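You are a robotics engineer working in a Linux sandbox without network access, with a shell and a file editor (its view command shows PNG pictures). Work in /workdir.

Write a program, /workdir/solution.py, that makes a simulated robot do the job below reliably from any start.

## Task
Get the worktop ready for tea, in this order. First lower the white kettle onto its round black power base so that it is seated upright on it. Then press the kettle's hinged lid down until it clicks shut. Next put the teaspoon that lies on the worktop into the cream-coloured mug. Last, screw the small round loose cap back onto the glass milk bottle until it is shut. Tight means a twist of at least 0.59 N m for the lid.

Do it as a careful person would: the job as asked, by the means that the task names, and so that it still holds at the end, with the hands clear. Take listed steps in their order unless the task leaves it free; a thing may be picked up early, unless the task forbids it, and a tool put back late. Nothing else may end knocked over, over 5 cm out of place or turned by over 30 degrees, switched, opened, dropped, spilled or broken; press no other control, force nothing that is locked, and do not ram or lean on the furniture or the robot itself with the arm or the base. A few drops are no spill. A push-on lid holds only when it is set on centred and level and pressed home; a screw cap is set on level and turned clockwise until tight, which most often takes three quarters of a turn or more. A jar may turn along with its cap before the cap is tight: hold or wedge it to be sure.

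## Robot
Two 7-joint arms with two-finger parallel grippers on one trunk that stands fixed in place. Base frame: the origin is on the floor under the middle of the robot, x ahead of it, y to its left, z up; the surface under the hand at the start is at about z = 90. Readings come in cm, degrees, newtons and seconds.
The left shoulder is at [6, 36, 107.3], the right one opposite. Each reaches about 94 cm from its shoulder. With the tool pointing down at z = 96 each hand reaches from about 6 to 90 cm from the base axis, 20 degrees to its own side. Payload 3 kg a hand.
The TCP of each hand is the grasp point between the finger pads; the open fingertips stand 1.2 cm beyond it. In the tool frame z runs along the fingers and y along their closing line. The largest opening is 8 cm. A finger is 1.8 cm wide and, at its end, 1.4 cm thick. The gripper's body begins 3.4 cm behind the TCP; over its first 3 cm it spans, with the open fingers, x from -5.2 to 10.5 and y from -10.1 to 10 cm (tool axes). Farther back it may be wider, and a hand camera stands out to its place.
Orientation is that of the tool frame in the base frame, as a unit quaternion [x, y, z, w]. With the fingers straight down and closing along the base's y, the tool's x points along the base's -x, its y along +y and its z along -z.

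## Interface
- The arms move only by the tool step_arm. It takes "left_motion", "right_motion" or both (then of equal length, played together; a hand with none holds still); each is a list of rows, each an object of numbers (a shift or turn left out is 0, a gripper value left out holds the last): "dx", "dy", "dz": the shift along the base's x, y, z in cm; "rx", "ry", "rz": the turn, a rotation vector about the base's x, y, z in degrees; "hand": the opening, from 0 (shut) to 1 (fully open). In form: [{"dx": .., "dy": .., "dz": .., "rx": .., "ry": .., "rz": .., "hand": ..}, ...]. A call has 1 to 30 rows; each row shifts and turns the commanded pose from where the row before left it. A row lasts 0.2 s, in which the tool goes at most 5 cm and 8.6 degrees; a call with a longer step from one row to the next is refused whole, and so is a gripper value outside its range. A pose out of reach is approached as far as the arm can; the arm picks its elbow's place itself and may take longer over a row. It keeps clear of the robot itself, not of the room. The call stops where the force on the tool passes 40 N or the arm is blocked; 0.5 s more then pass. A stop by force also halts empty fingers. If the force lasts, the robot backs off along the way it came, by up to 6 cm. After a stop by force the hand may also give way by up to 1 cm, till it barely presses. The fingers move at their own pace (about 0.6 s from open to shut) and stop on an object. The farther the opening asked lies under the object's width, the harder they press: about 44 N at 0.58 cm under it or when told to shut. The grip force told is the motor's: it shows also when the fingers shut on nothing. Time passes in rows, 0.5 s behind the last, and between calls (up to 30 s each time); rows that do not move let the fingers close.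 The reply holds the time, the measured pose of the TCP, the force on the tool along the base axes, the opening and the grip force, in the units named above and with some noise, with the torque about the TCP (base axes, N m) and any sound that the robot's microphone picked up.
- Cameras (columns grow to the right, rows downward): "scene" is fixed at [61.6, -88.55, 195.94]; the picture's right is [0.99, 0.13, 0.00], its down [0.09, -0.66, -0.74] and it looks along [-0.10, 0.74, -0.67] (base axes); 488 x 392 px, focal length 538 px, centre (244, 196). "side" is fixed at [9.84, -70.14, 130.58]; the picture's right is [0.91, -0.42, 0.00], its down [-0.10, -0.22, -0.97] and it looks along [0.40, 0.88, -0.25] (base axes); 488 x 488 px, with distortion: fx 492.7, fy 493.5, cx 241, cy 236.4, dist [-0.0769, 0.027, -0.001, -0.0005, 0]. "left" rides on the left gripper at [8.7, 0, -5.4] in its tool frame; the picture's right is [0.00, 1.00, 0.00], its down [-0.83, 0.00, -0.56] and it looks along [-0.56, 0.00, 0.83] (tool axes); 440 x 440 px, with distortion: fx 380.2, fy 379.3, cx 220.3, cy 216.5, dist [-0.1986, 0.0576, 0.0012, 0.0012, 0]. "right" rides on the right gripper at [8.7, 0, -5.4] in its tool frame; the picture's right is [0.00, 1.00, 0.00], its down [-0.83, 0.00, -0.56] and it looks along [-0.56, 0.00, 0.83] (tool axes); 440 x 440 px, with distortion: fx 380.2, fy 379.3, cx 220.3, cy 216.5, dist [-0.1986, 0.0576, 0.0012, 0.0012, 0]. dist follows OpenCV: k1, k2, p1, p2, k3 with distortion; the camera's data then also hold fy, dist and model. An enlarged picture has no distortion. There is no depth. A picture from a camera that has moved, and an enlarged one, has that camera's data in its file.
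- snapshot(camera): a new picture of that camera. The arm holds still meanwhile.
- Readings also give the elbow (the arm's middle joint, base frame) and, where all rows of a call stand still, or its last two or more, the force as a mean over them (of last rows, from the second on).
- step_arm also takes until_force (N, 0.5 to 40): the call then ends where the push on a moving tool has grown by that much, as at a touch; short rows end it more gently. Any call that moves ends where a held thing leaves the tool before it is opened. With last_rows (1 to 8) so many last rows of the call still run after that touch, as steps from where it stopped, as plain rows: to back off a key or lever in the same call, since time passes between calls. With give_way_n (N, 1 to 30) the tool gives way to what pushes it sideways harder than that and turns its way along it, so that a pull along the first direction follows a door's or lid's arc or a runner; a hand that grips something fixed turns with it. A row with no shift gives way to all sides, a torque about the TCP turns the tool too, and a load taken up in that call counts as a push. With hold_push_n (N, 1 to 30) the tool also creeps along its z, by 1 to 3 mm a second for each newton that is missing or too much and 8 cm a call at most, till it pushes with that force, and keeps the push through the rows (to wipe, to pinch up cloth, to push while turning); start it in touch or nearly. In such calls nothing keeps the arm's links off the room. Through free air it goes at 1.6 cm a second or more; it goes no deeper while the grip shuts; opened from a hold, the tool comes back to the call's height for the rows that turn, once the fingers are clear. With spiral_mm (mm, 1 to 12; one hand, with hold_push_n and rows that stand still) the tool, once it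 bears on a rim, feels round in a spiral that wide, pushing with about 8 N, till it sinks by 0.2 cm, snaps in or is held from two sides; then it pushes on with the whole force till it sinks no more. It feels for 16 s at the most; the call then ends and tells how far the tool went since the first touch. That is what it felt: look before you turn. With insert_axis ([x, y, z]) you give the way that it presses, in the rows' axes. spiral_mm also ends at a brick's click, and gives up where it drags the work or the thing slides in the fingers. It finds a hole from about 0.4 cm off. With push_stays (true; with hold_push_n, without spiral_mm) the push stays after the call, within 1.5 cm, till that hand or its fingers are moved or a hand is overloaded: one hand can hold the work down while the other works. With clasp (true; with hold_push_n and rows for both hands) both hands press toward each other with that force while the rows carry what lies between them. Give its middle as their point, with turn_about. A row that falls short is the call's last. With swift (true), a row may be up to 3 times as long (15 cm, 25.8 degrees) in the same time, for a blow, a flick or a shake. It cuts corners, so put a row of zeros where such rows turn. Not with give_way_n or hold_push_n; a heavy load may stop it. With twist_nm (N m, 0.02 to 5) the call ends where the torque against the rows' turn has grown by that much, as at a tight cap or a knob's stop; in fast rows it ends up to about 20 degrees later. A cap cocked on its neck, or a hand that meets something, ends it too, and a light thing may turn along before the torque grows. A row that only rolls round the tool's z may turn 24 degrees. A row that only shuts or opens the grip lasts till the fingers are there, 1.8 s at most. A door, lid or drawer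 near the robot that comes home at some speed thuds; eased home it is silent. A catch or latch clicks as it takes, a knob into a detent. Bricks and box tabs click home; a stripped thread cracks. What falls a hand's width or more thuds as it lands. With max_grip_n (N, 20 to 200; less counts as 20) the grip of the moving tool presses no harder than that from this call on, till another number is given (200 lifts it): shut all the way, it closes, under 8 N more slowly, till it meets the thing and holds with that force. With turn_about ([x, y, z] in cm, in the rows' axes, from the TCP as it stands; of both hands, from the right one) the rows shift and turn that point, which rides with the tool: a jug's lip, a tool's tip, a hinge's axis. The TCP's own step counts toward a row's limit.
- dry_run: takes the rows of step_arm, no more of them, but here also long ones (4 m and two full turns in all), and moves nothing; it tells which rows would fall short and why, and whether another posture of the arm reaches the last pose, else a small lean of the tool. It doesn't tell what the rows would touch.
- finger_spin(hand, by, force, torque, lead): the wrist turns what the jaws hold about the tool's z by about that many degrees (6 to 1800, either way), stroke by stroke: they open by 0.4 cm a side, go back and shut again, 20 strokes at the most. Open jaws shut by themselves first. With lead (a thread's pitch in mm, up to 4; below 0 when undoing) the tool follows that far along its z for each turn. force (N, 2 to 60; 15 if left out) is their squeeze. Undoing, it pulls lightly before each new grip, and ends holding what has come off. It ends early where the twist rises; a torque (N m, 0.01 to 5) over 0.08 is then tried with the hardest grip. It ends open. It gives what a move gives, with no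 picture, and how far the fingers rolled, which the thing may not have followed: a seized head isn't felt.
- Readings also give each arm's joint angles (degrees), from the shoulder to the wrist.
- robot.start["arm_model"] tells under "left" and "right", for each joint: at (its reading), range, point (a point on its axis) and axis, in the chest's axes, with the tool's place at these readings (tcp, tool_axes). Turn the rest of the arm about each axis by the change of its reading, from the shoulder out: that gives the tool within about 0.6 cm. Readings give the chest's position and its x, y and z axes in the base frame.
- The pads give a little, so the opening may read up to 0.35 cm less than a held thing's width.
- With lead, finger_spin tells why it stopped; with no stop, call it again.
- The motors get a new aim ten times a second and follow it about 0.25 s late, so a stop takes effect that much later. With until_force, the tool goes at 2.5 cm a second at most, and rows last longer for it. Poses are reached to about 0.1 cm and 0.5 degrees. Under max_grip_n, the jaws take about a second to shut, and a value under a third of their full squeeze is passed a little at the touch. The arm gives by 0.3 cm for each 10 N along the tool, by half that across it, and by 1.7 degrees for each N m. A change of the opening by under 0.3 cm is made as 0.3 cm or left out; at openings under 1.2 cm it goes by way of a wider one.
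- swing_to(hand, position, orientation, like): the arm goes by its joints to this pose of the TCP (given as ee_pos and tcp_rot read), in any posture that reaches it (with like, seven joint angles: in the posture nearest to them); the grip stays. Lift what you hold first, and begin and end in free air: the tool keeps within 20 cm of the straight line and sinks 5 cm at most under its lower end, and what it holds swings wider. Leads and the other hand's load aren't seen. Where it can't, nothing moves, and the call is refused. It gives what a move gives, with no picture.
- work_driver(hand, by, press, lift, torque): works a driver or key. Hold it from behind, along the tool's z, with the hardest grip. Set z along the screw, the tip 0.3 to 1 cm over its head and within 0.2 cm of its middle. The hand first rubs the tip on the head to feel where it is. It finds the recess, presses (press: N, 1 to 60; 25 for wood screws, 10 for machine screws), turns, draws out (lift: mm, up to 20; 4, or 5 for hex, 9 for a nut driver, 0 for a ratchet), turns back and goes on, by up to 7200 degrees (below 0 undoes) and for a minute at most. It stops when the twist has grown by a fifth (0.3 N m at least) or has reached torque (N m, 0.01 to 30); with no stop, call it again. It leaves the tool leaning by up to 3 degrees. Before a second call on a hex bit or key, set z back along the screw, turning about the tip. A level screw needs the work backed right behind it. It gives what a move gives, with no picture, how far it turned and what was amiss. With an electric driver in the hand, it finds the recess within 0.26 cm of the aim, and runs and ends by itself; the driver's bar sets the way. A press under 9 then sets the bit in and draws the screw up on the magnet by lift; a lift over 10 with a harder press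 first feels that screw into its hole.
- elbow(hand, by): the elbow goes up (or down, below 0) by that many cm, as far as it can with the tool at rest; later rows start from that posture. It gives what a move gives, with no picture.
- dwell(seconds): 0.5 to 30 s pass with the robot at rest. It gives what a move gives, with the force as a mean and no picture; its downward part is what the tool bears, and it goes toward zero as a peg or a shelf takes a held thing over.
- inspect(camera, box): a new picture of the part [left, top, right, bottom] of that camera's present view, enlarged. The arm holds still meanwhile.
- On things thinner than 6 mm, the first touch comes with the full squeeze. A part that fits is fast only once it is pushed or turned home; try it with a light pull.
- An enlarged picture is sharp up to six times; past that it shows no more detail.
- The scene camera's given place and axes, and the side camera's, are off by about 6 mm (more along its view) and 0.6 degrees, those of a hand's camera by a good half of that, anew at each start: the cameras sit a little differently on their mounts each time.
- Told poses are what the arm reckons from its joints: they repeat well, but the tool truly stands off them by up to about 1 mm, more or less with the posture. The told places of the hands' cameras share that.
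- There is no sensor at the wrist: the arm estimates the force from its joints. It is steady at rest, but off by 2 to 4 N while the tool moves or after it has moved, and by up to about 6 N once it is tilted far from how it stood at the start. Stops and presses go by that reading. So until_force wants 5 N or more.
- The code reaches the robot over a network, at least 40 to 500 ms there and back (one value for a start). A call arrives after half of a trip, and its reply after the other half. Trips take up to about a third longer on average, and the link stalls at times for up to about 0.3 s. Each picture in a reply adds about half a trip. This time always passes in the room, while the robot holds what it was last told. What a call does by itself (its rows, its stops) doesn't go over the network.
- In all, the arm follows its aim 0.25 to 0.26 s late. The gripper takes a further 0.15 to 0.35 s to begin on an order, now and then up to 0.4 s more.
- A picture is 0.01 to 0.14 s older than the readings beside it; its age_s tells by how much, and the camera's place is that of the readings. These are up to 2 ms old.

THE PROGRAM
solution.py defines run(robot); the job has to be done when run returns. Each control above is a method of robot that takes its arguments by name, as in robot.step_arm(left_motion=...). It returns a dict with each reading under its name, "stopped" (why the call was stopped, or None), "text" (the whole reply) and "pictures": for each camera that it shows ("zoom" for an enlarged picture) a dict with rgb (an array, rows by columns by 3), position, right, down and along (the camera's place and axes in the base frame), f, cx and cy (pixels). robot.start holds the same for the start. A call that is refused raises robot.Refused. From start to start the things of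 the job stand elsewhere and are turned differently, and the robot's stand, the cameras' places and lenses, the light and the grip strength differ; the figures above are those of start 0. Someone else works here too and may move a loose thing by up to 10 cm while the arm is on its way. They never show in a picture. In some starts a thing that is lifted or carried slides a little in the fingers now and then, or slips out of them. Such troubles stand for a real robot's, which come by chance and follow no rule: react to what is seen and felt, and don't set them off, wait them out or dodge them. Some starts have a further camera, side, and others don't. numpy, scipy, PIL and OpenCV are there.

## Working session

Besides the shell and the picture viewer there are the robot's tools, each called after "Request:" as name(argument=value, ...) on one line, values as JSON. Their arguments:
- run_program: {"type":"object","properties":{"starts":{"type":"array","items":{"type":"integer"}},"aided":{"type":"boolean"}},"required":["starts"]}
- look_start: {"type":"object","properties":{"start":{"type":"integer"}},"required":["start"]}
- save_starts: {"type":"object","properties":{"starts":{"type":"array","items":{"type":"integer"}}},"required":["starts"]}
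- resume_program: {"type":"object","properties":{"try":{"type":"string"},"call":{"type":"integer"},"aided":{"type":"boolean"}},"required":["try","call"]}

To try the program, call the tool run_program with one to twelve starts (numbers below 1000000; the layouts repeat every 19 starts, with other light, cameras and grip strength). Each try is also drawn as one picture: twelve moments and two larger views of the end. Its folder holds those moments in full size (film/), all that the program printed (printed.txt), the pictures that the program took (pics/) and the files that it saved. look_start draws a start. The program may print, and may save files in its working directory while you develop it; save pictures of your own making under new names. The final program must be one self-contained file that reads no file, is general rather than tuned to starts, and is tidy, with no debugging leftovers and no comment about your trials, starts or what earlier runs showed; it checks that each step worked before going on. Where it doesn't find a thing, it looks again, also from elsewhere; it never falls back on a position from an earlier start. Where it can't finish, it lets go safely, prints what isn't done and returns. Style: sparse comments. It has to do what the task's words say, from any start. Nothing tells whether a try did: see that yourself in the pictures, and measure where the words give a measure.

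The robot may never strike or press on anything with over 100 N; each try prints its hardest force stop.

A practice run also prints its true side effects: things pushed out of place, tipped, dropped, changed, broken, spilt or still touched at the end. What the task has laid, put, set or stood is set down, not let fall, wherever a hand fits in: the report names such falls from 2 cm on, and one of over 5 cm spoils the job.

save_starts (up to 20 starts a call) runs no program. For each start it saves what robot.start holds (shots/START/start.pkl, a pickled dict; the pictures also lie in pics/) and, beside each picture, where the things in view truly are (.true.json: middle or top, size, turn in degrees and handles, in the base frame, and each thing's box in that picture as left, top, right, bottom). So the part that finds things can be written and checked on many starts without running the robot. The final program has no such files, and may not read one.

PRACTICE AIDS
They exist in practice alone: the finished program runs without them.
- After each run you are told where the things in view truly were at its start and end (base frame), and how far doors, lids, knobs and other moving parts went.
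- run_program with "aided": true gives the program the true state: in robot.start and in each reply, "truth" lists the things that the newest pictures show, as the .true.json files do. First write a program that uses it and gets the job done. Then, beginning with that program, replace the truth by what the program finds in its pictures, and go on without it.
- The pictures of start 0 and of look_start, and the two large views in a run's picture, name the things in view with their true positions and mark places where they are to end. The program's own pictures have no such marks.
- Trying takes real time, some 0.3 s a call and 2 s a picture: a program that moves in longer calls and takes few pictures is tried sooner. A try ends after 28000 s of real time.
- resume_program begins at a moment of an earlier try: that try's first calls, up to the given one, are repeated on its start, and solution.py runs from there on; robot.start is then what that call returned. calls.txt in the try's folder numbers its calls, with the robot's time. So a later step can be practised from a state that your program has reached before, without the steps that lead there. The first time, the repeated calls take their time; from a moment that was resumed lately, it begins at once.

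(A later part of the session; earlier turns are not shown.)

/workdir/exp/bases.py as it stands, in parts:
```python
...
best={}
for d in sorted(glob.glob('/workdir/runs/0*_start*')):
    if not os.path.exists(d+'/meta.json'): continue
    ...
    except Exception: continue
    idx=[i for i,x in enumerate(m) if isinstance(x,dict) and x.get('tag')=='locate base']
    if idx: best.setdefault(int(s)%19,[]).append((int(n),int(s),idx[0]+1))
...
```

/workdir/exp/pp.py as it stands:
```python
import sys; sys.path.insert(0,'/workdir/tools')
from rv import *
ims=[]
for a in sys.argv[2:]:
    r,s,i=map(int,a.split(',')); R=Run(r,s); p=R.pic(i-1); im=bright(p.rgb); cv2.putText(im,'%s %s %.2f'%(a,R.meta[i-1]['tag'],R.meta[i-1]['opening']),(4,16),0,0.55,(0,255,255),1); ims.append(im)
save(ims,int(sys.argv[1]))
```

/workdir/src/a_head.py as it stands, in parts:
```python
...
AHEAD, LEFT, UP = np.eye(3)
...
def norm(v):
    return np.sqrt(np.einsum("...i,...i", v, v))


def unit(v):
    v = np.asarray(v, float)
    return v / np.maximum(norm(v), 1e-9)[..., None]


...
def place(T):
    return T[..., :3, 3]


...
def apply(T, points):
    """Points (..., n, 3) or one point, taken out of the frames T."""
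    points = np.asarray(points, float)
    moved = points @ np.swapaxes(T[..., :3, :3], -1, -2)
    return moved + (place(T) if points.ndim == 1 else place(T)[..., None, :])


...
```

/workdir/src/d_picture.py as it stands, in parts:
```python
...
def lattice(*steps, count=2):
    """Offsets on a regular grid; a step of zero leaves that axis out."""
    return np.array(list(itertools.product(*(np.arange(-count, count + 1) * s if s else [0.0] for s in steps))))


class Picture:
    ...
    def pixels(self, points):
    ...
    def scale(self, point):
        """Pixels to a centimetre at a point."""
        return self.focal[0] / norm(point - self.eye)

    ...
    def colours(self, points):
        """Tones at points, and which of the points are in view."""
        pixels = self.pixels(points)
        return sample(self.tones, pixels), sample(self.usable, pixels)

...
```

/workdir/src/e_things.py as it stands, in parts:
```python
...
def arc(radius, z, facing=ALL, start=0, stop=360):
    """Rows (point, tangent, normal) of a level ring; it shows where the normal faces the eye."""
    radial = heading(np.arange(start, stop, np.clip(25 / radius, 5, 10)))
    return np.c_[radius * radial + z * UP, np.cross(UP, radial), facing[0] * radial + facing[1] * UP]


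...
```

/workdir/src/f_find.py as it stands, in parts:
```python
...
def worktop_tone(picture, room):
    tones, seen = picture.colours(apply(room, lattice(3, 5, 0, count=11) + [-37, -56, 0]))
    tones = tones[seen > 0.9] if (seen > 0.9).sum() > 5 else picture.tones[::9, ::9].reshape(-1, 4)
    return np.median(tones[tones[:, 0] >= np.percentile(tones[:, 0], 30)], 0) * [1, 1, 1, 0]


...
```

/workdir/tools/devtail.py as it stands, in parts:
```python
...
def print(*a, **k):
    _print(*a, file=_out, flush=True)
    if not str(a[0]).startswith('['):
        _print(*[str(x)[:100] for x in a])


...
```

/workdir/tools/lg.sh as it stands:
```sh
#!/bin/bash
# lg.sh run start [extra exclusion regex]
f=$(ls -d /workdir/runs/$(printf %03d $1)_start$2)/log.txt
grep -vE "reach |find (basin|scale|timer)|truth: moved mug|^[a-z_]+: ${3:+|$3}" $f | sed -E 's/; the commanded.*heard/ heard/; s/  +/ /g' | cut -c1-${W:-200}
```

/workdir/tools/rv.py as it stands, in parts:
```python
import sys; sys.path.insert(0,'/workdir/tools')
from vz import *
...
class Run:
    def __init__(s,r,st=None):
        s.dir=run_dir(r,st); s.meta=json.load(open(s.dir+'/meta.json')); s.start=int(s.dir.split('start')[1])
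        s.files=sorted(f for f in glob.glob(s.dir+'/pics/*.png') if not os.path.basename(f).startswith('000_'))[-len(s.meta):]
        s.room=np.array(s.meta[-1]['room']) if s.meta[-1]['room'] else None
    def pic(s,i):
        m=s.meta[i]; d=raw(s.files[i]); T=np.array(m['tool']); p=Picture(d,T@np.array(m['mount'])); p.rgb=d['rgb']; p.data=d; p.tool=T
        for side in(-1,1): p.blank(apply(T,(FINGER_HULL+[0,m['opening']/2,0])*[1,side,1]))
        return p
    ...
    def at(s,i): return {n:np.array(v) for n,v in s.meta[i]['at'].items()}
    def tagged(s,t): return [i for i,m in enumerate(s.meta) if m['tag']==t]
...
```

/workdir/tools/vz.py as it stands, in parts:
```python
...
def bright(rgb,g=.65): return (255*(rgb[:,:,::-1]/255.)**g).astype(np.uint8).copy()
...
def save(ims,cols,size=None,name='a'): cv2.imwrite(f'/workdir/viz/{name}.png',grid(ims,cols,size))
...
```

View /workdir/viz/a.png

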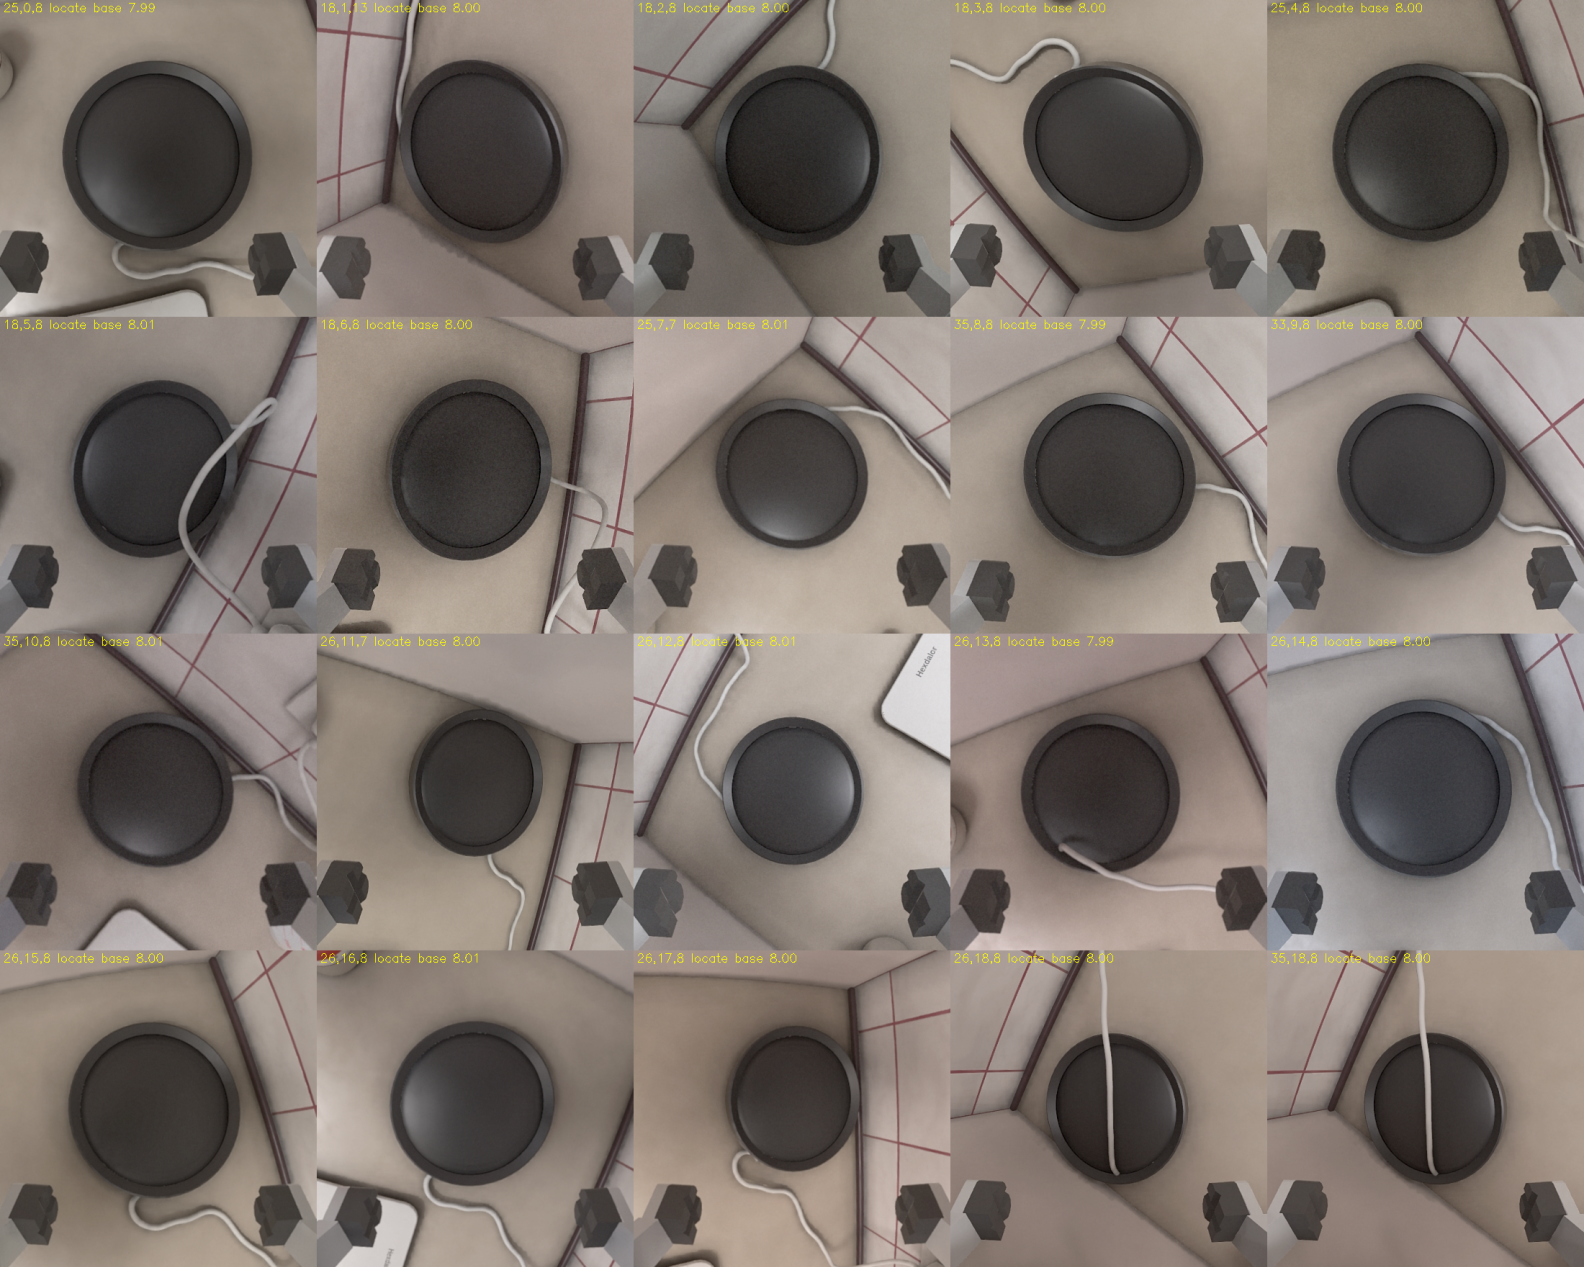

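```bash
cd /workdir; cat > exp/cordviews.py <<'EOF'
import sys; sys.path.insert(0,'/workdir/tools')
from rv import *
ims=[]
for a in sys.argv[2:]:
    r,s=map(int,a.split(',')[:2]); R=Run(r,s); n=0; lim=int(a.split(',')[2]); 
    for i,m in enumerate(R.meta):
        if 'base' not in m['at'] and i>7: continue
        B=np.array(next(x['at']['base'] for x in R.meta[i:] if 'base' in x['at']))
        if m['tag']=='follow': continue
        p=R.pic(i); c=place(B)+[3,-8,4]; px=p.pixels(c); loc=apply(inv(p.pose),c)
        if loc[2]>5 and (px>60).all() and (px<380).all() and n<lim:
            h=int(26*p.scale(c)); im=cv2.getRectSubPix(bright(p.rgb),(2*h,2*h),tuple(map(float,px))); im=cv2.resize(im,(390,390),interpolation=cv2.INTER_CUBIC)
            cv2.putText(im,'%d,%d,%d el %.0f'%(r,s,i+1,np.degrees(np.arcsin(unit(p.eye-c)[2]))),(4,16),0,0.55,(0,255,255),1); ims.append(im); n+=1
save(ims,int(sys.argv[1]))
EOF
python3 exp/cordviews.py 4 35,18,4 35,13,4 18,5,4
```

```text
(no output)
```

View /workdir/viz/a.png

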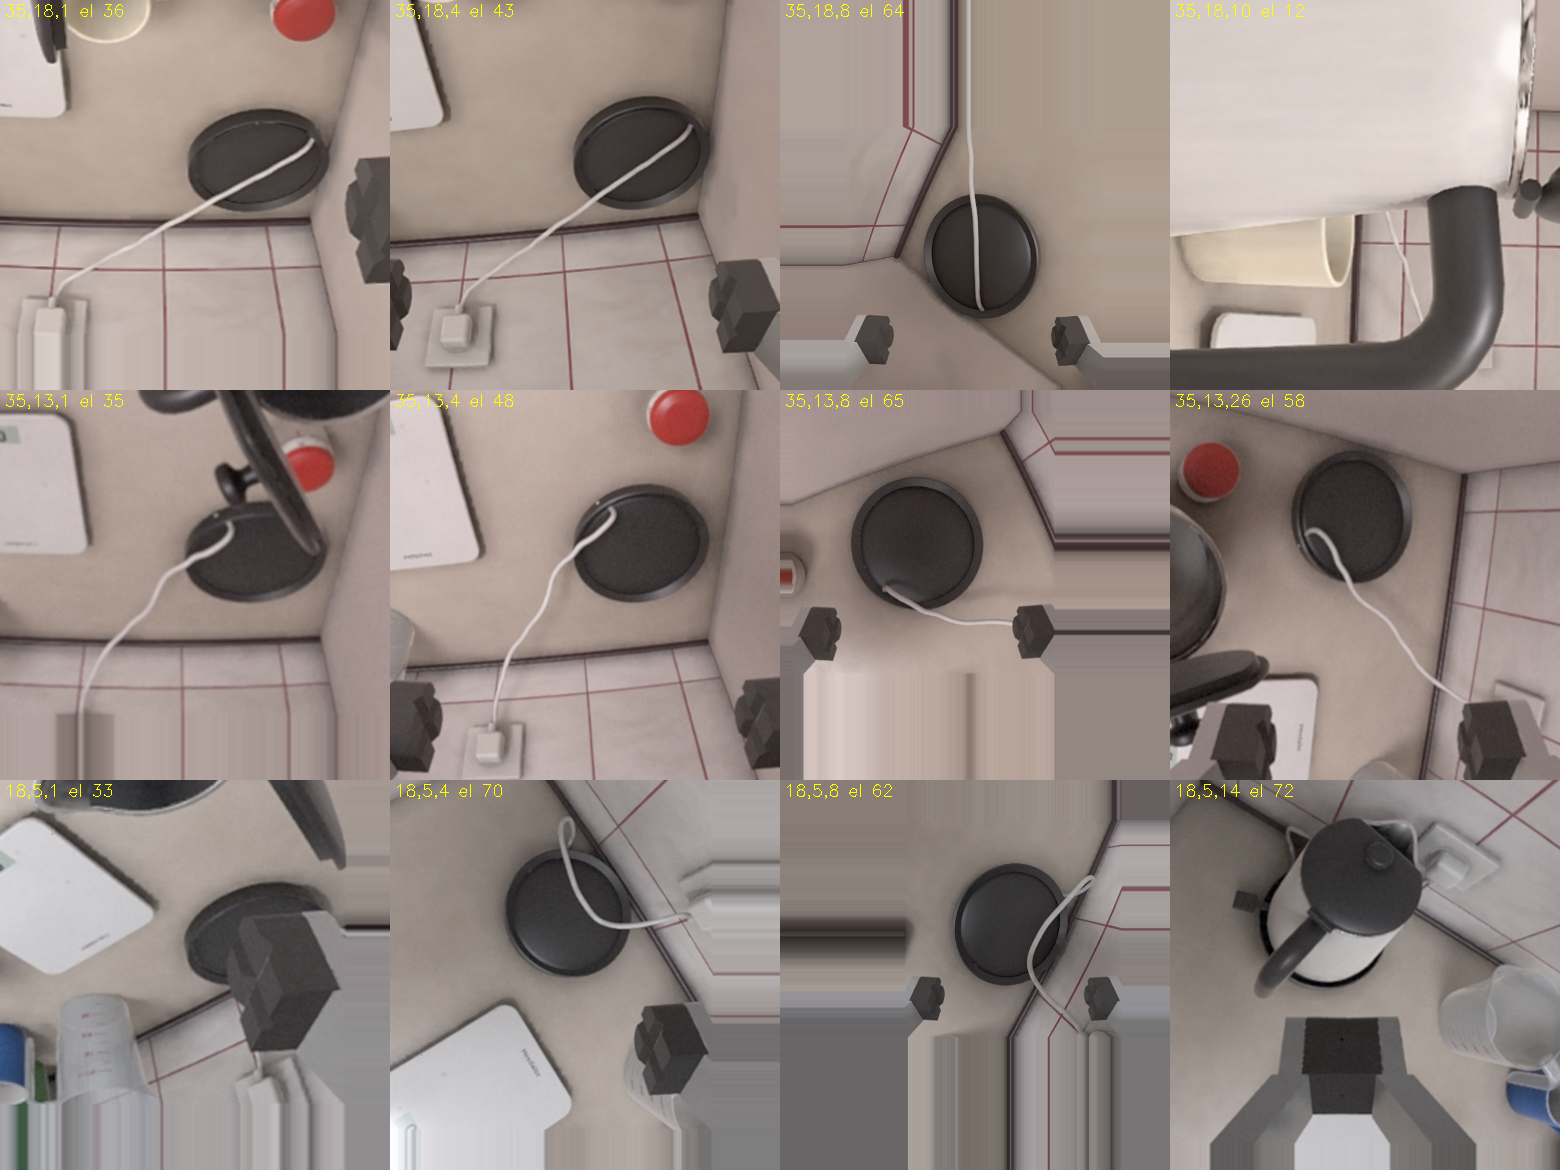

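```bash
cd /workdir; cat > exp/cord.py <<'EOF'
import sys; sys.path.insert(0,'/workdir/tools')
from rv import *
def ridge(picture, base):
    grid = lattice(0.2, 0.2, 0, count=45).reshape(91, 91, 3)
    tones, seen = picture.colours(apply(base, grid + 2.8 * UP))
    return grid, (tones[..., 0] - ndimage.grey_opening(tones[..., 0], 9)) * seen * (norm(grid) < 8)
ims=[]
for d in sorted(glob.glob('/workdir/runs/0*_start*')):
    n,s=os.path.basename(d).split('_start')
    if int(n)<17 or not os.path.exists(d+'/meta.json'): continue
    R=Run(n,s)
    for i in R.tagged('locate base'):
        if i+1>=len(R.meta): continue
        p=R.pic(i); B=R.at(i+1).get('base')
        if B is None: continue
        g,r=ridge(p,B); c=place(B)
        print(n,s,i+1,'el %.0f'%np.degrees(np.arcsin(unit(p.eye-c)[2])),'max %.2f'%r.max(),'n',(r>0.5).sum(),(r>0.7).sum(), 'rmin %.1f'%norm(g[r>0.7]).min(initial=9))
        if r.max()>0.45: ims.append(cv2.resize(cv2.cvtColor(np.uint8(np.clip(r.T[::-1]*170,0,255)),cv2.COLOR_GRAY2BGR),(200,200),interpolation=cv2.INTER_NEAREST)); cv2.putText(ims[-1],'%s,%s,%d'%(n,s,i+1),(4,16),0,0.5,(0,255,255),1)
save(ims,7)
EOF
python3 exp/cord.py
```

```text
017 0 8 el 65 max 0.65 n 10 0 rmin 9.0
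018 1 13 el 57 max 0.45 n 0 0 rmin 9.0
018 10 8 el 72 max 0.91 n 30 12 rmin 7.8
018 2 8 el 68 max 0.70 n 22 0 rmin 9.0
018 3 8 el 57 max 0.41 n 0 0 rmin 9.0
018 4 8 el 61 max 0.68 n 15 0 rmin 9.0
018 5 8 el 64 max 1.79 n 413 382 rmin 3.0
018 6 8 el 62 max 0.52 n 2 0 rmin 9.0
018 7 8 el 62 max 0.44 n 0 0 rmin 9.0
018 8 8 el 62 max 0.41 n 0 0 rmin 9.0
018 9 8 el 62 max 1.01 n 157 115 rmin 6.9
025 0 8 el 79 max 0.59 n 15 0 rmin 9.0
025 4 8 el 79 max 0.84 n 32 15 rmin 7.4
025 7 7 el 72 max 0.50 n 0 0 rmin 9.0
026 11 7 el 61 max 0.41 n 0 0 rmin 9.0
026 12 8 el 73 max 0.73 n 64 12 rmin 7.4
026 13 8 el 79 max 1.45 n 79 68 rmin 7.1
026 14 8 el 78 max 0.73 n 36 3 rmin 7.5
026 15 8 el 74 max 0.33 n 0 0 rmin 9.0
026 16 8 el 76 max 0.48 n 0 0 rmin 9.0
026 17 8 el 63 max 1.09 n 161 119 rmin 7.0
026 18 8 el 65 max 1.97 n 331 300 rmin 0.3
026 18 17 el 47 max 1.99 n 364 356 rmin 1.0
026 18 36 el 50 max 1.91 n 415 339 rmin 0.8
026 18 55 el 56 max 1.80 n 361 306 rmin 0.8
026 18 74 el 47 max 1.74 n 454 382 rmin 0.6
026 18 93 el 65 max 1.96 n 384 343 rmin 0.9
026 18 112 el 57 max 1.89 n 403 372 rmin 0.8
026 18 131 el 62 max 1.95 n 416 349 rmin 0.8
033 9 8 el 69 max 0.54 n 24 0 rmin 9.0
035 10 8 el 72 max 0.86 n 27 6 rmin 7.7
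035 13 8 el 78 max 1.38 n 77 68 rmin 7.1
035 13 30 el 61 max 1.81 n 155 143 rmin 5.8
035 13 37 el 77 max 1.58 n 148 130 rmin 6.1
035 18 8 el 65 max 1.93 n 337 296 rmin 0.3
035 18 41 el 62 max 2.11 n 426 179 rmin 4.0
035 18 74 el 62 max 1.69 n 88 36 rmin 5.7
035 18 107 el 64 max 1.33 n 64 23 rmin 6.4
035 18 140 el 83 max 0.94 n 31 15 rmin 7.2
035 18 173 el 64 max 0.35 n 0 0 rmin 9.0
035 18 206 el 67 max 0.76 n 18 1 rmin 7.8
035 18 239 el 67 max 0.36 n 0 0 rmin 9.0
035 8 8 el 68 max 0.80 n 54 16 rmin 7.3
```

View /workdir/viz/a.png

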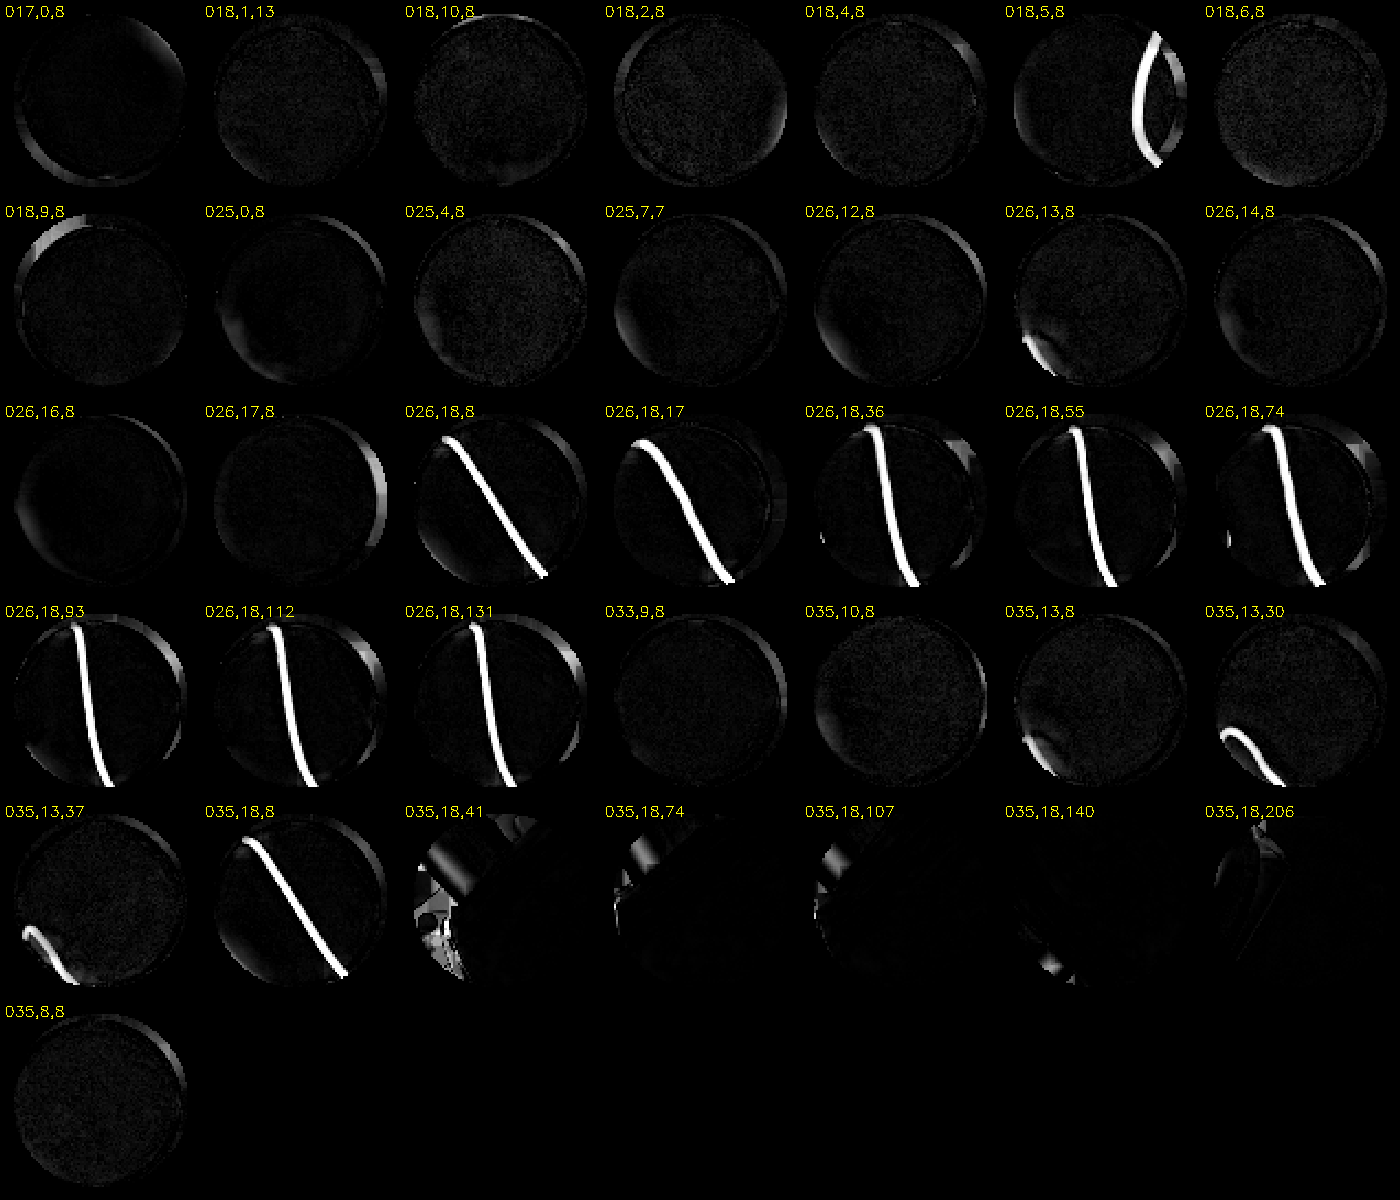

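```bash
cd /workdir; cat > exp/cord.py <<'EOF'
import sys; sys.path.insert(0,'/workdir/tools')
from rv import *
for d in sorted(glob.glob('/workdir/runs/0*_start*')):
    n,s=os.path.basename(d).split('_start')
    if int(n)<17 or not os.path.exists(d+'/meta.json') or (n,s)==('035','18'): continue
    R=Run(n,s)
    for i in R.tagged('locate base'):
        if i+1>=len(R.meta): continue
        p=R.pic(i); B=R.at(i+1).get('base')
        if B is None: continue
        grid=lattice(0.2,0.2,0,count=45); grid=grid[norm(grid)<8.1]
        tones,seen=p.colours(apply(B,grid+2.5*UP)); v=(tones[:,0]-worktop_tone(p,R.room)[0])[seen>.9]
        ring,s2=p.colours(apply(B,arc(11,0)[:,:3])); w=(tones[:,0]-np.median(ring[s2>.9,0]))[seen>.9]
        print(n,s,i+1,'max %.2f'%v.max(),'p20th %.2f'%np.sort(v)[-20],'median %.2f'%np.median(v),'| ring max %.2f 20th %.2f'%(w.max(),np.sort(w)[-20]))
EOF
python3 exp/cord.py; ls runs/035_start18/pics | wc -l
```

```text
017 0 8 max -0.08 p20th -0.22 median -1.15 | ring max -0.03 20th -0.16
018 1 13 max 0.11 p20th -0.08 median -0.61 | ring max -0.08 20th -0.27
018 10 8 max -0.13 p20th -0.16 median -0.91 | ring max 0.09 20th 0.06
018 2 8 max 0.06 p20th -0.11 median -0.98 | ring max 0.07 20th -0.10
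018 3 8 max -0.30 p20th -0.52 median -1.06 | ring max -0.30 20th -0.52
018 4 8 max -0.05 p20th -0.12 median -1.04 | ring max 0.15 20th 0.07
018 5 8 max 0.34 p20th 0.30 median -1.12 | ring max 0.46 20th 0.42
018 6 8 max -0.54 p20th -0.65 median -1.12 | ring max -0.39 20th -0.51
018 7 8 max -0.59 p20th -0.65 median -1.15 | ring max -0.42 20th -0.48
018 8 8 max -0.32 p20th -0.63 median -1.10 | ring max -0.14 20th -0.45
018 9 8 max -0.44 p20th -0.50 median -1.09 | ring max -0.27 20th -0.33
025 0 8 max -0.42 p20th -0.45 median -1.21 | ring max -0.26 20th -0.29
025 4 8 max -0.31 p20th -0.36 median -1.13 | ring max -0.19 20th -0.24
025 7 7 max -0.15 p20th -0.28 median -1.16 | ring max 0.04 20th -0.09
026 11 7 max -0.64 p20th -0.70 median -1.16 | ring max -0.48 20th -0.53
026 12 8 max -0.06 p20th -0.19 median -1.17 | ring max 0.00 20th -0.13
026 13 8 max 0.26 p20th 0.10 median -1.16 | ring max 0.34 20th 0.19
026 14 8 max -0.39 p20th -0.43 median -1.09 | ring max -0.27 20th -0.31
026 15 8 max -0.45 p20th -0.51 median -1.06 | ring max -0.30 20th -0.37
026 16 8 max -0.08 p20th -0.13 median -1.08 | ring max 0.04 20th -0.01
026 17 8 max -0.42 p20th -0.45 median -1.13 | ring max -0.09 20th -0.12
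026 18 8 max 0.46 p20th 0.41 median -1.25 | ring max 0.67 20th 0.62
026 18 17 max 0.37 p20th 0.34 median -1.26 | ring max 0.73 20th 0.70
026 18 36 max 0.30 p20th 0.25 median -1.40 | ring max 0.91 20th 0.86
026 18 55 max 0.52 p20th 0.47 median -1.16 | ring max 0.96 20th 0.91
026 18 74 max 0.38 p20th 0.35 median -1.14 | ring max 0.75 20th 0.72
026 18 93 max 0.36 p20th 0.28 median -1.32 | ring max 0.73 20th 0.66
026 18 112 max 0.29 p20th 0.25 median -1.36 | ring max 0.80 20th 0.77
026 18 131 max 0.55 p20th 0.49 median -1.01 | ring max 0.74 20th 0.68
033 9 8 max -0.09 p20th -0.13 median -1.03 | ring max -0.00 20th -0.04
035 10 8 max -0.18 p20th -0.24 median -1.03 | ring max 0.10 20th 0.04
035 13 8 max 0.23 p20th 0.07 median -1.18 | ring max 0.34 20th 0.19
035 13 30 max 0.55 p20th 0.47 median -1.23 | ring max 0.79 20th 0.71
035 13 37 max 0.25 p20th 0.16 median -1.07 | ring max 0.34 20th 0.25
035 8 8 max -0.00 p20th -0.06 median -1.06 | ring max 0.07 20th 0.01
540
```

```bash
cd /workdir; W=330 tools/lg.sh 35 10 | grep -vE "find (mug|cap|spoon|bottle|kettle|base) .*tilt None" | cut -c1-330 | tail -n +5 | head -90
```

```text
[ 18.9 #19 p7] find bottle 0.48 err [-0.09 -0.14 0. ] yaw 0.0 tilt 0
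[ 18.9 #19 p7] find cap 0.45 err [ 0.08 -0.14 0. ] yaw 0.0 tilt 0
[ 18.9 #19 p7] find spoon 0.43 err [-0.14 -0.14 0. ] yaw -0.5 tilt 0
[ 31.9 #21 p7] surveyed; room [109.67 56.53 90. ] -0.16443654876754932 None
[ 36.0 #24 p8] find base 0.32 err [-0.01 0.01 0.1 ] yaw 0.0 tilt 3
[ 39.8 #27 p9] find kettle 0.38 err [0.43 0.07 0. ] yaw -0.3 tilt 0
[ 39.8 #27 p9] carry kettle left from [51.73 42.88 90. ] yaw [-165. 177.] to [98.49 28.91 91.7 ] lift 1.3 3.7 open 4.6
[ 57.0 #32 p10] confirm kettle 0.53 err [-0.08 0.04 0. ] yaw 0.5 tilt 0
[ 60.9 #35 p11] confirm kettle 0.57 err [-0.05 0.05 0. ] yaw 0.3 tilt 0
[ 66.0 #37 p11] grip left 2.46 48.8 [ 42.93 40.34 107.87]
[104.8 #73 p23] set_down left -0.11 [-3.9, 5.3, -1.2] [-0.17, 0.16, -0.47] 2.44
[109.9 #75 p23] legs [1.5 w2.46 s0.97 d0.0 a0 t1] [1.3 w2.44 s0.94 d0.0 a0 t0] [1.4 w2.44 s0.94 d0.0 a0 t0] [1.3 w2.44 s0.94 d0.0 a0 t0] [1.3 w2.44 s0.92 d0.0 a0 t0] [2.9 w2.44 s0.91 d0.0 a0 t0] [3.7 w2.44 s0.92 d0.1 a0 t0] [3.6 w2.44 s0.89 d0.0 a0 t0] [3.8 w2.44 s0.88 d0.0 a0 t0] [3.6 w2.44 s0.90 d0.1 a0 t0] [3.7 w2.44 s0.90 d0
[113.7 #78 p24] find kettle 0.39 err [-0.08 -0.15 0.4 ] yaw -0.2 tilt 3
[113.7 #78 p24] ===== shut_lid
[116.7 #79 p24] grip left 0.0 33.1 [ 76.57 9.63 121.99]
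[123.4 #81 p24] truth: kettle lid 82.0 -> -0.0
[123.4 #81 p24] step_arm stopped: heard: click
[127.5 #85 p25] lid marked 0.98
[133.7 #87 p25] step_arm stopped: stopped in row 15 (left hand): the force on the tool changed by as much as was asked heard: None
[134.6 #88 p25] ===== put_spoon
[153.7 #105 p30] find mug 0.63 err [ 0.22 -0.14 0. ] yaw 0.4 tilt 0
[153.7 #105 p30] find bottle 0.46 err [-0.1 -0.04 0. ] yaw 0.0 tilt 0
[153.7 #105 p30] find cap 0.53 err [ 0.04 -0.05 0. ] yaw 0.0 tilt 0
[153.7 #105 p30] find spoon 0.38 err [-0.1 0.06 0. ] yaw -3.3 tilt 0
[166.7 #107 p30] surveyed; room [109.82 56.73 90. ] -0.2599295146226865 None
[169.9 #110 p31] find mug 0.74 err [ 0.07 -0.13 0. ] yaw 0.2 tilt 0
[175.2 #114 p32] find spoon 0.55 err [-0.06 -0.15 0. ] yaw -1.2 tilt 0
[191.7 #120 p33] confirm spoon 0.40 err [-0.06 0. 0. ] yaw -0.6 tilt 0
[198.6 #122 p33] set_down left -0.09 [-0.1, 0.1, 1.3] [0.02, -0.18, -0.22] 2.99
[200.9 #124 p33] grip left 0.68 49.3 [ 40.5 -20.34 91.55]
[212.2 #130 p34] spoon_in_hand 0.39 rolled False pitch 0 shift [0. 0. 0.] centre [ 52.08 6.35 109.12] ([52.1, 6.3, 109.1], 70)
[218.2 #133 p35] spoon_in_hand 0.02 rolled False pitch 80 shift [-0.2 0. 0. ] centre [ 48.91 3.58 101.04] ([52.0, 6.3, 98.5], 70)
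[220.7 #134 p35] set_down left 0.15 [-0.2, -1.0, 0.6] [0.18, 0.02, 0.09] 0.68
[228.2 #139 p36] spoon_in_mug 0.24
[230.5 #142 p37] spoon_in_mug 0.36
[230.5 #142 p37] ===== cap_bottle
[250.8 #159 p42] find mug 0.54 err [-0.07 0.06 0. ] yaw -0.1 tilt 0
[250.8 #159 p42] find bottle 0.44 err [-0.11 0.19 0. ] yaw 0.0 tilt 0
[250.8 #159 p42] find cap 0.65 err [-0.03 0.14 0. ] yaw 0.0 tilt 0
[259.0 #161 p42] surveyed; room [109.47 56.53 90. ] -0.11669006583998068 None
[262.0 #164 p43] find cap 0.55 err [ 0.07 -0.14 0. ] yaw 0.0 tilt 0
[264.9 #167 p44] find bottle 0.48 err [-0.03 -0.28 0. ] yaw 0.0 tilt 0
[267.5 #168 p44] carry bottle right from [53.37 -8.08 90. ] yaw [0. 0.] to [ 44.8 -35.54 90. ] lift 1.3 1.3 open 7.0
[305.3 #173 p45] confirm bottle 0.35 err [-0.01 -0.28 0. ] yaw 0.0 tilt 0
[309.2 #176 p46] confirm bottle 0.41 err [ 0.02 -0.23 0. ] yaw 0.0 tilt 0
[313.2 #178 p46] grip right 4.38 49.3 [ 53.42 -8.04 105.99]
[327.3 #186 p46] set_down right 0.00 [-1.3, 3.2, -5.6] [-0.15, -0.3, -0.01] 4.38
[331.2 #188 p46] legs [1.3 w4.38 t0] [1.3 w4.38 t0] [1.3 w4.38 t0] [1.3 w4.38 t0] [1.4 w4.38 t0] [1.3 w4.38 t0] [1.3 w4.38 t0]
[344.4 #196 p47] confirm bottle 0.24 FAILED; expected err [ 0.1 -0.34 0. ] yaw 0.0 tilt 0
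[347.1 #198 p47] TROUBLE the bottle is no longer where it was
[347.1 #198 p47] ===== cap_bottle
[369.5 #217 p52] find mug 0.56 err [ 0.33 -0.13 0. ] yaw -1.2 tilt 0
[369.5 #217 p52] find bottle 0.50 err [ 0.06 -0.29 0. ] yaw 0.0 tilt 0
[369.5 #217 p52] find cap 0.51 err [-0.01 -0.17 0. ] yaw 0.0 tilt 0
[375.6 #219 p52] surveyed; room [109.52 56.53 90. ] -0.16443654876754923 None
[378.8 #222 p53] find cap 0.60 err [0.04 0.01 0. ] yaw 0.0 tilt 0
[382.1 #225 p54] find bottle 0.47 err [-0.16 -0.29 0. ] yaw 0.0 tilt 0
[408.5 #232 p55] confirm bottle 0.20 FAILED; expected err [-0.16 -0.29 0. ] yaw 0.0 tilt 0
[411.3 #234 p55] TROUBLE the bottle is no longer where it was
[411.3 #234 p55] ===== cap_bottle
[434.1 #252 p60] find mug 0.66 err [-0.12 0.03 0. ] yaw -0.3 tilt 0
[434.1 #252 p60] find bottle 0.56 err [-0.19 -0.06 0. ] yaw 0.0 tilt 0
[434.1 #252 p60] find cap 0.55 err [-0.15 -0.16 0. ] yaw 0.0 tilt 0
[442.1 #254 p60] surveyed; room [109.47 56.63 90. ] -0.11669006583998065 None
[445.7 #257 p61] find cap 0.58 err [0.1 0.04 0. ] yaw 0.0 tilt 0
[449.5 #260 p62] find bottle 0.44 err [-0.14 -0.21 0. ] yaw 0.0 tilt 0
[451.6 #261 p62] carry bottle right from [ 44.56 -35.41 90. ] yaw [0. 0.] to [47.07 -2.93 90. ] lift 1.3 1.3 open 7.0
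[474.6 #265 p63] confirm bottle 0.50 err [-0.06 -0.04 0. ] yaw 0.0 tilt 0
[478.5 #268 p64] confirm bottle 0.52 err [-0.01 -0.04 0. ] yaw 0.0 tilt 0
[482.5 #270 p64] grip right 4.31 48.8 [ 44.7 -35.2 105.98]
[498.3 #279 p64] set_down right 0.36 [-1.7, 5.1, -5.2] [-0.17, -0.16, -0.06] 4.14
[502.2 #281 p64] legs [1.4 w4.14 t1] [1.3 w4.14 t1] [1.3 w4.14 t1] [1.3 w4.14 t1] [1.3 w4.14 t1] [1.4 w4.14 t1] [1.3 w4.14 t1] [1.3 w4.14 t1]
[512.3 #288 p65] confirm bottle 0.45 err [0.17 0.1 0. ] yaw -0.0 tilt 0
[516.1 #291 p66] confirm bottle 0.53 err [-0.08 0.02 0. ] yaw -0.0 tilt 0
[520.0 #293 p66] grip left 7.02 49.1 [46.23 -2.75 97.24]
[527.5 #298 p67] confirm cap 0.45 err [ 0.05 -0.09 0. ] yaw 0.0 tilt 0
[534.6 #300 p67] set_down right -0.09 [0.1, -1.6, 0.6] [-0.02, -0.02, 0.05] 6.51
[537.5 #302 p67] grip right 4.25 49.2 [ 55.07 -17.03 91.34]
[548.5 #309 p69] cap_is_held [ 0.43 0.37 0.25 0.2 0.22 0.11 0.06 -0.02 -0.01] err [-0.02 -0.02 0.05] yaw 0.0 tilt 1
[548.5 #309 p69] confirm bottle 0.42 err [-0.05 0.02 0. ] yaw -0.0 tilt 0
[553.8 #311 p69] set_down right -0.16 [-1.1, -0.7, 0.2] [0.01, -0.04, 0.04] 4.25
[590.3 #333 p69] grip right 4.25 48.8 [ 46.81 -2.76 109.04]
[596.2 #338 p69] screwed 0.88 sweep 260 [ 46.83 -2.76 109.02]
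[596.2 #338 p69] twists 7 4 2 2 11 -4 -1 6 8 6 -5 9 -12 -3 2 9 50 62 61 59 72 79 91
[596.2 #338 p69] sides 3 2 3 1 3 3 3 2 2 0 1 1 1 0 1 1 1 1 1 1 2 1 1
[597.8 #339 p69] let go [0.03, -0.02, -0.01] [1.2, -1.2, -0.1]
[604.4 #342 p69] ===== return_bottle
[636.0 #364 p74] find mug 0.49 err [ 0.2 -0.24 0. ] yaw -2.8 tilt 0
[636.0 #364 p74] find bottle 0.46 err [ 0.08 -0.15 0. ] yaw -0.0 tilt 0
[644.0 #366 p74] surveyed; room [109.52 56.68 90. ] 0.026549382942725103 None
```

```bash
cd /workdir; grep -h "FAILED" runs/0{1[7-9],2*,3*}_start*/log.txt | sed -E 's/  +/ /g' | cut -c1-140; echo; for n in kettle bottle cap spoon; do echo $n $(grep -hE "confirm $n [0-9.-]+ err" runs/0{1[7-9],2*,3*}_start*/log.txt | grep -v XXX | sed -E "s/.*confirm $n ([0-9.-]+).*/\1/" | sort -n | head -14); done; python3 exp/pp.py 3 35,10,47 35,10,55 35,10,65
```

```text
[328.5 #167 p37] confirm mug -0.04 FAILED; expected err [-31.39 8.22 0. ] yaw 19.0 tilt 0 XXX
[381.0 #199 p45] confirm spoon -0.08 FAILED; expected err [-16.5 31.6 139.3] yaw 100.0 tilt 18 XXX
[501.4 #265 p58] confirm cap 0.14 FAILED; expected err [ 0.05 -0.06 -0.04] yaw -0.0 tilt 0
[ 90.1 #44 p11] confirm kettle 0.25 FAILED; expected err [ 0.12 -0.02 0.3 ] yaw -0.9 tilt 3
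[193.3 #102 p22] confirm mug -0.00 FAILED; expected err [0. 0. 0.] yaw 0.0 tilt 0
[300.0 #162 p33] confirm cap 0.39 FAILED; expected err [0. 0. 0.] yaw 0.0 tilt 0
[385.2 #221 p39] confirm bottle 0.27 FAILED; expected err [0. 0. 0.] yaw 0.0 tilt 0
[208.6 #101 p22] confirm spoon 0.38 FAILED; expected err [0. 0. 0.] yaw 0.0 tilt 0
[225.3 #112 p24] confirm mug 0.00 FAILED; expected err [0. 0. 0.] yaw 0.0 tilt 0
[331.4 #171 p35] confirm cap 0.40 FAILED; expected err [0. 0. 0.] yaw 0.0 tilt 0
[352.6 #183 p37] confirm bottle 0.23 FAILED; expected err [0.1 0. 0. ] yaw 0.0 tilt 0
[256.3 #116 p24] confirm mug -0.04 FAILED; expected err [0. 0. 0.] yaw 0.0 tilt 0
[ 89.8 #43 p11] confirm kettle -0.02 FAILED; expected err [-1.86 7.13 3.2 ] yaw 18.9 tilt 54 XXX
[272.5 #141 p30] confirm mug 0.12 FAILED; expected err [0. 0. 0.] yaw 0.0 tilt 0
[343.7 #178 p38] confirm spoon 0.14 FAILED; expected err [0. 0. 0.] yaw 0.0 tilt 102
[467.4 #244 p48] confirm cap 0.30 FAILED; expected err [0. 0. 0.] yaw 0.0 tilt 0
[489.9 #259 p51] confirm cap 0.35 FAILED; expected err [-0.03 0.03 0.16] yaw 0.0 tilt 0
[225.5 #107 p22] confirm spoon 0.38 FAILED; expected err [0. 0. 0.] yaw 0.0 tilt 0
[311.7 #157 p33] confirm mug -0.03 FAILED; expected err [0. 0. 0.] yaw 0.0 tilt 0
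[531.9 #272 p54] confirm cap 0.29 FAILED; expected err [0. 0. 0.] yaw 0.0 tilt 0
[271.0 #115 p24] confirm mug -0.01 FAILED; expected err [0. 0. 0.] yaw 0.0 tilt 0
[386.3 #168 p34] confirm bottle 0.27 FAILED; expected err [ 0.03 -0.04 0. ] yaw -0.0 tilt 0
[401.1 #175 p35] confirm cap 0.36 FAILED; expected err [0. 0. 0.] yaw 0.0 tilt 0
[420.8 #187 p38] confirm cap 0.13 FAILED; expected err [-0.03 0.02 0.02] yaw 0.0 tilt 0
[209.1 #99 p22] confirm mug 0.00 FAILED; expected err [0. 0. 0.] yaw 0.0 tilt 0
[303.1 #147 p32] confirm cap 0.34 FAILED; expected err [0. 0. 0.] yaw 0.0 tilt 0
[326.1 #161 p35] confirm cap 0.40 FAILED; expected err [ 0.03 -0.02 -0.03] yaw 0.0 tilt 0
[143.6 #62 p13] confirm kettle 0.30 FAILED; expected err [ 0.13 0.33 -0.1 ] yaw -1.7 tilt 2
[235.7 #115 p24] confirm mug -0.02 FAILED; expected err [0. 0. 0.] yaw 0.0 tilt 0
[334.8 #171 p34] confirm bottle 0.14 FAILED; expected err [-0.01 0.01 0. ] yaw 0.0 tilt 0
[346.5 #178 p35] confirm cap 0.16 FAILED; expected err [0. 0. 0.] yaw 0.0 tilt 0
[223.0 #99 p22] confirm mug 0.02 FAILED; expected err [0. 0. 0.] yaw 0.0 tilt 0
[305.2 #130 p26] confirm mug 0.19 FAILED; expected err [-0.1 -0.06 0. ] yaw -5.6 tilt 0
[429.7 #181 p36] confirm mug 0.21 FAILED; expected err [-0. 0.14 0. ] yaw -0.3 tilt 0
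[237.0 #111 p22] confirm mug 0.00 FAILED; expected err [ 0.07 -0.17 0. ] yaw 28.8 tilt 0
[361.8 #166 p32] confirm mug -0.01 FAILED; expected err [ 0.06 -0.12 0. ] yaw -2.2 tilt 0
[483.6 #220 p42] confirm mug 0.03 FAILED; expected err [ 0.11 -0.18 0. ] yaw 1.7 tilt 0
[599.7 #274 p52] confirm mug 0.04 FAILED; expected err [0.34 0.18 0. ] yaw -3.2 tilt 0
[721.9 #328 p62] confirm mug 0.04 FAILED; expected err [ 0.08 -0.09 0. ] yaw 1.3 tilt 0
[844.6 #384 p72] confirm mug 0.11 FAILED; expected err [ 0.05 -0.14 0. ] yaw 0.3 tilt 0
[972.9 #441 p82] confirm mug 0.00 FAILED; expected err [ 0.11 -0.2 0. ] yaw 0.5 tilt 0
[1094.5 #497 p92] confirm mug -0.02 FAILED; expected err [ 0.04 -0.11 0. ] yaw -0.2 tilt 0
[185.1 #104 p22] confirm spoon 0.16 FAILED; expected err [ 20.01 -33.11 0. ] yaw 89.8 tilt 0 XXX
[344.4 #196 p47] confirm bottle 0.24 FAILED; expected err [ 0.1 -0.34 0. ] yaw 0.0 tilt 0
[408.5 #232 p55] confirm bottle 0.20 FAILED; expected err [-0.16 -0.29 0. ] yaw 0.0 tilt 0

kettle 0.40 0.40 0.40 0.40 0.42 0.43 0.45 0.47 0.47 0.48 0.49 0.49 0.49 0.51
bottle 0.30 0.31 0.33 0.33 0.35 0.35 0.35 0.35 0.35 0.36 0.38 0.38 0.38 0.39
cap 0.35 0.38 0.43 0.45 0.45 0.46 0.46 0.50 0.51 0.51 0.58 0.58 0.58 0.60
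spoon 0.31 0.36 0.40 0.41 0.41 0.41 0.42 0.42 0.42 0.43 0.43 0.43 0.43 0.44
```

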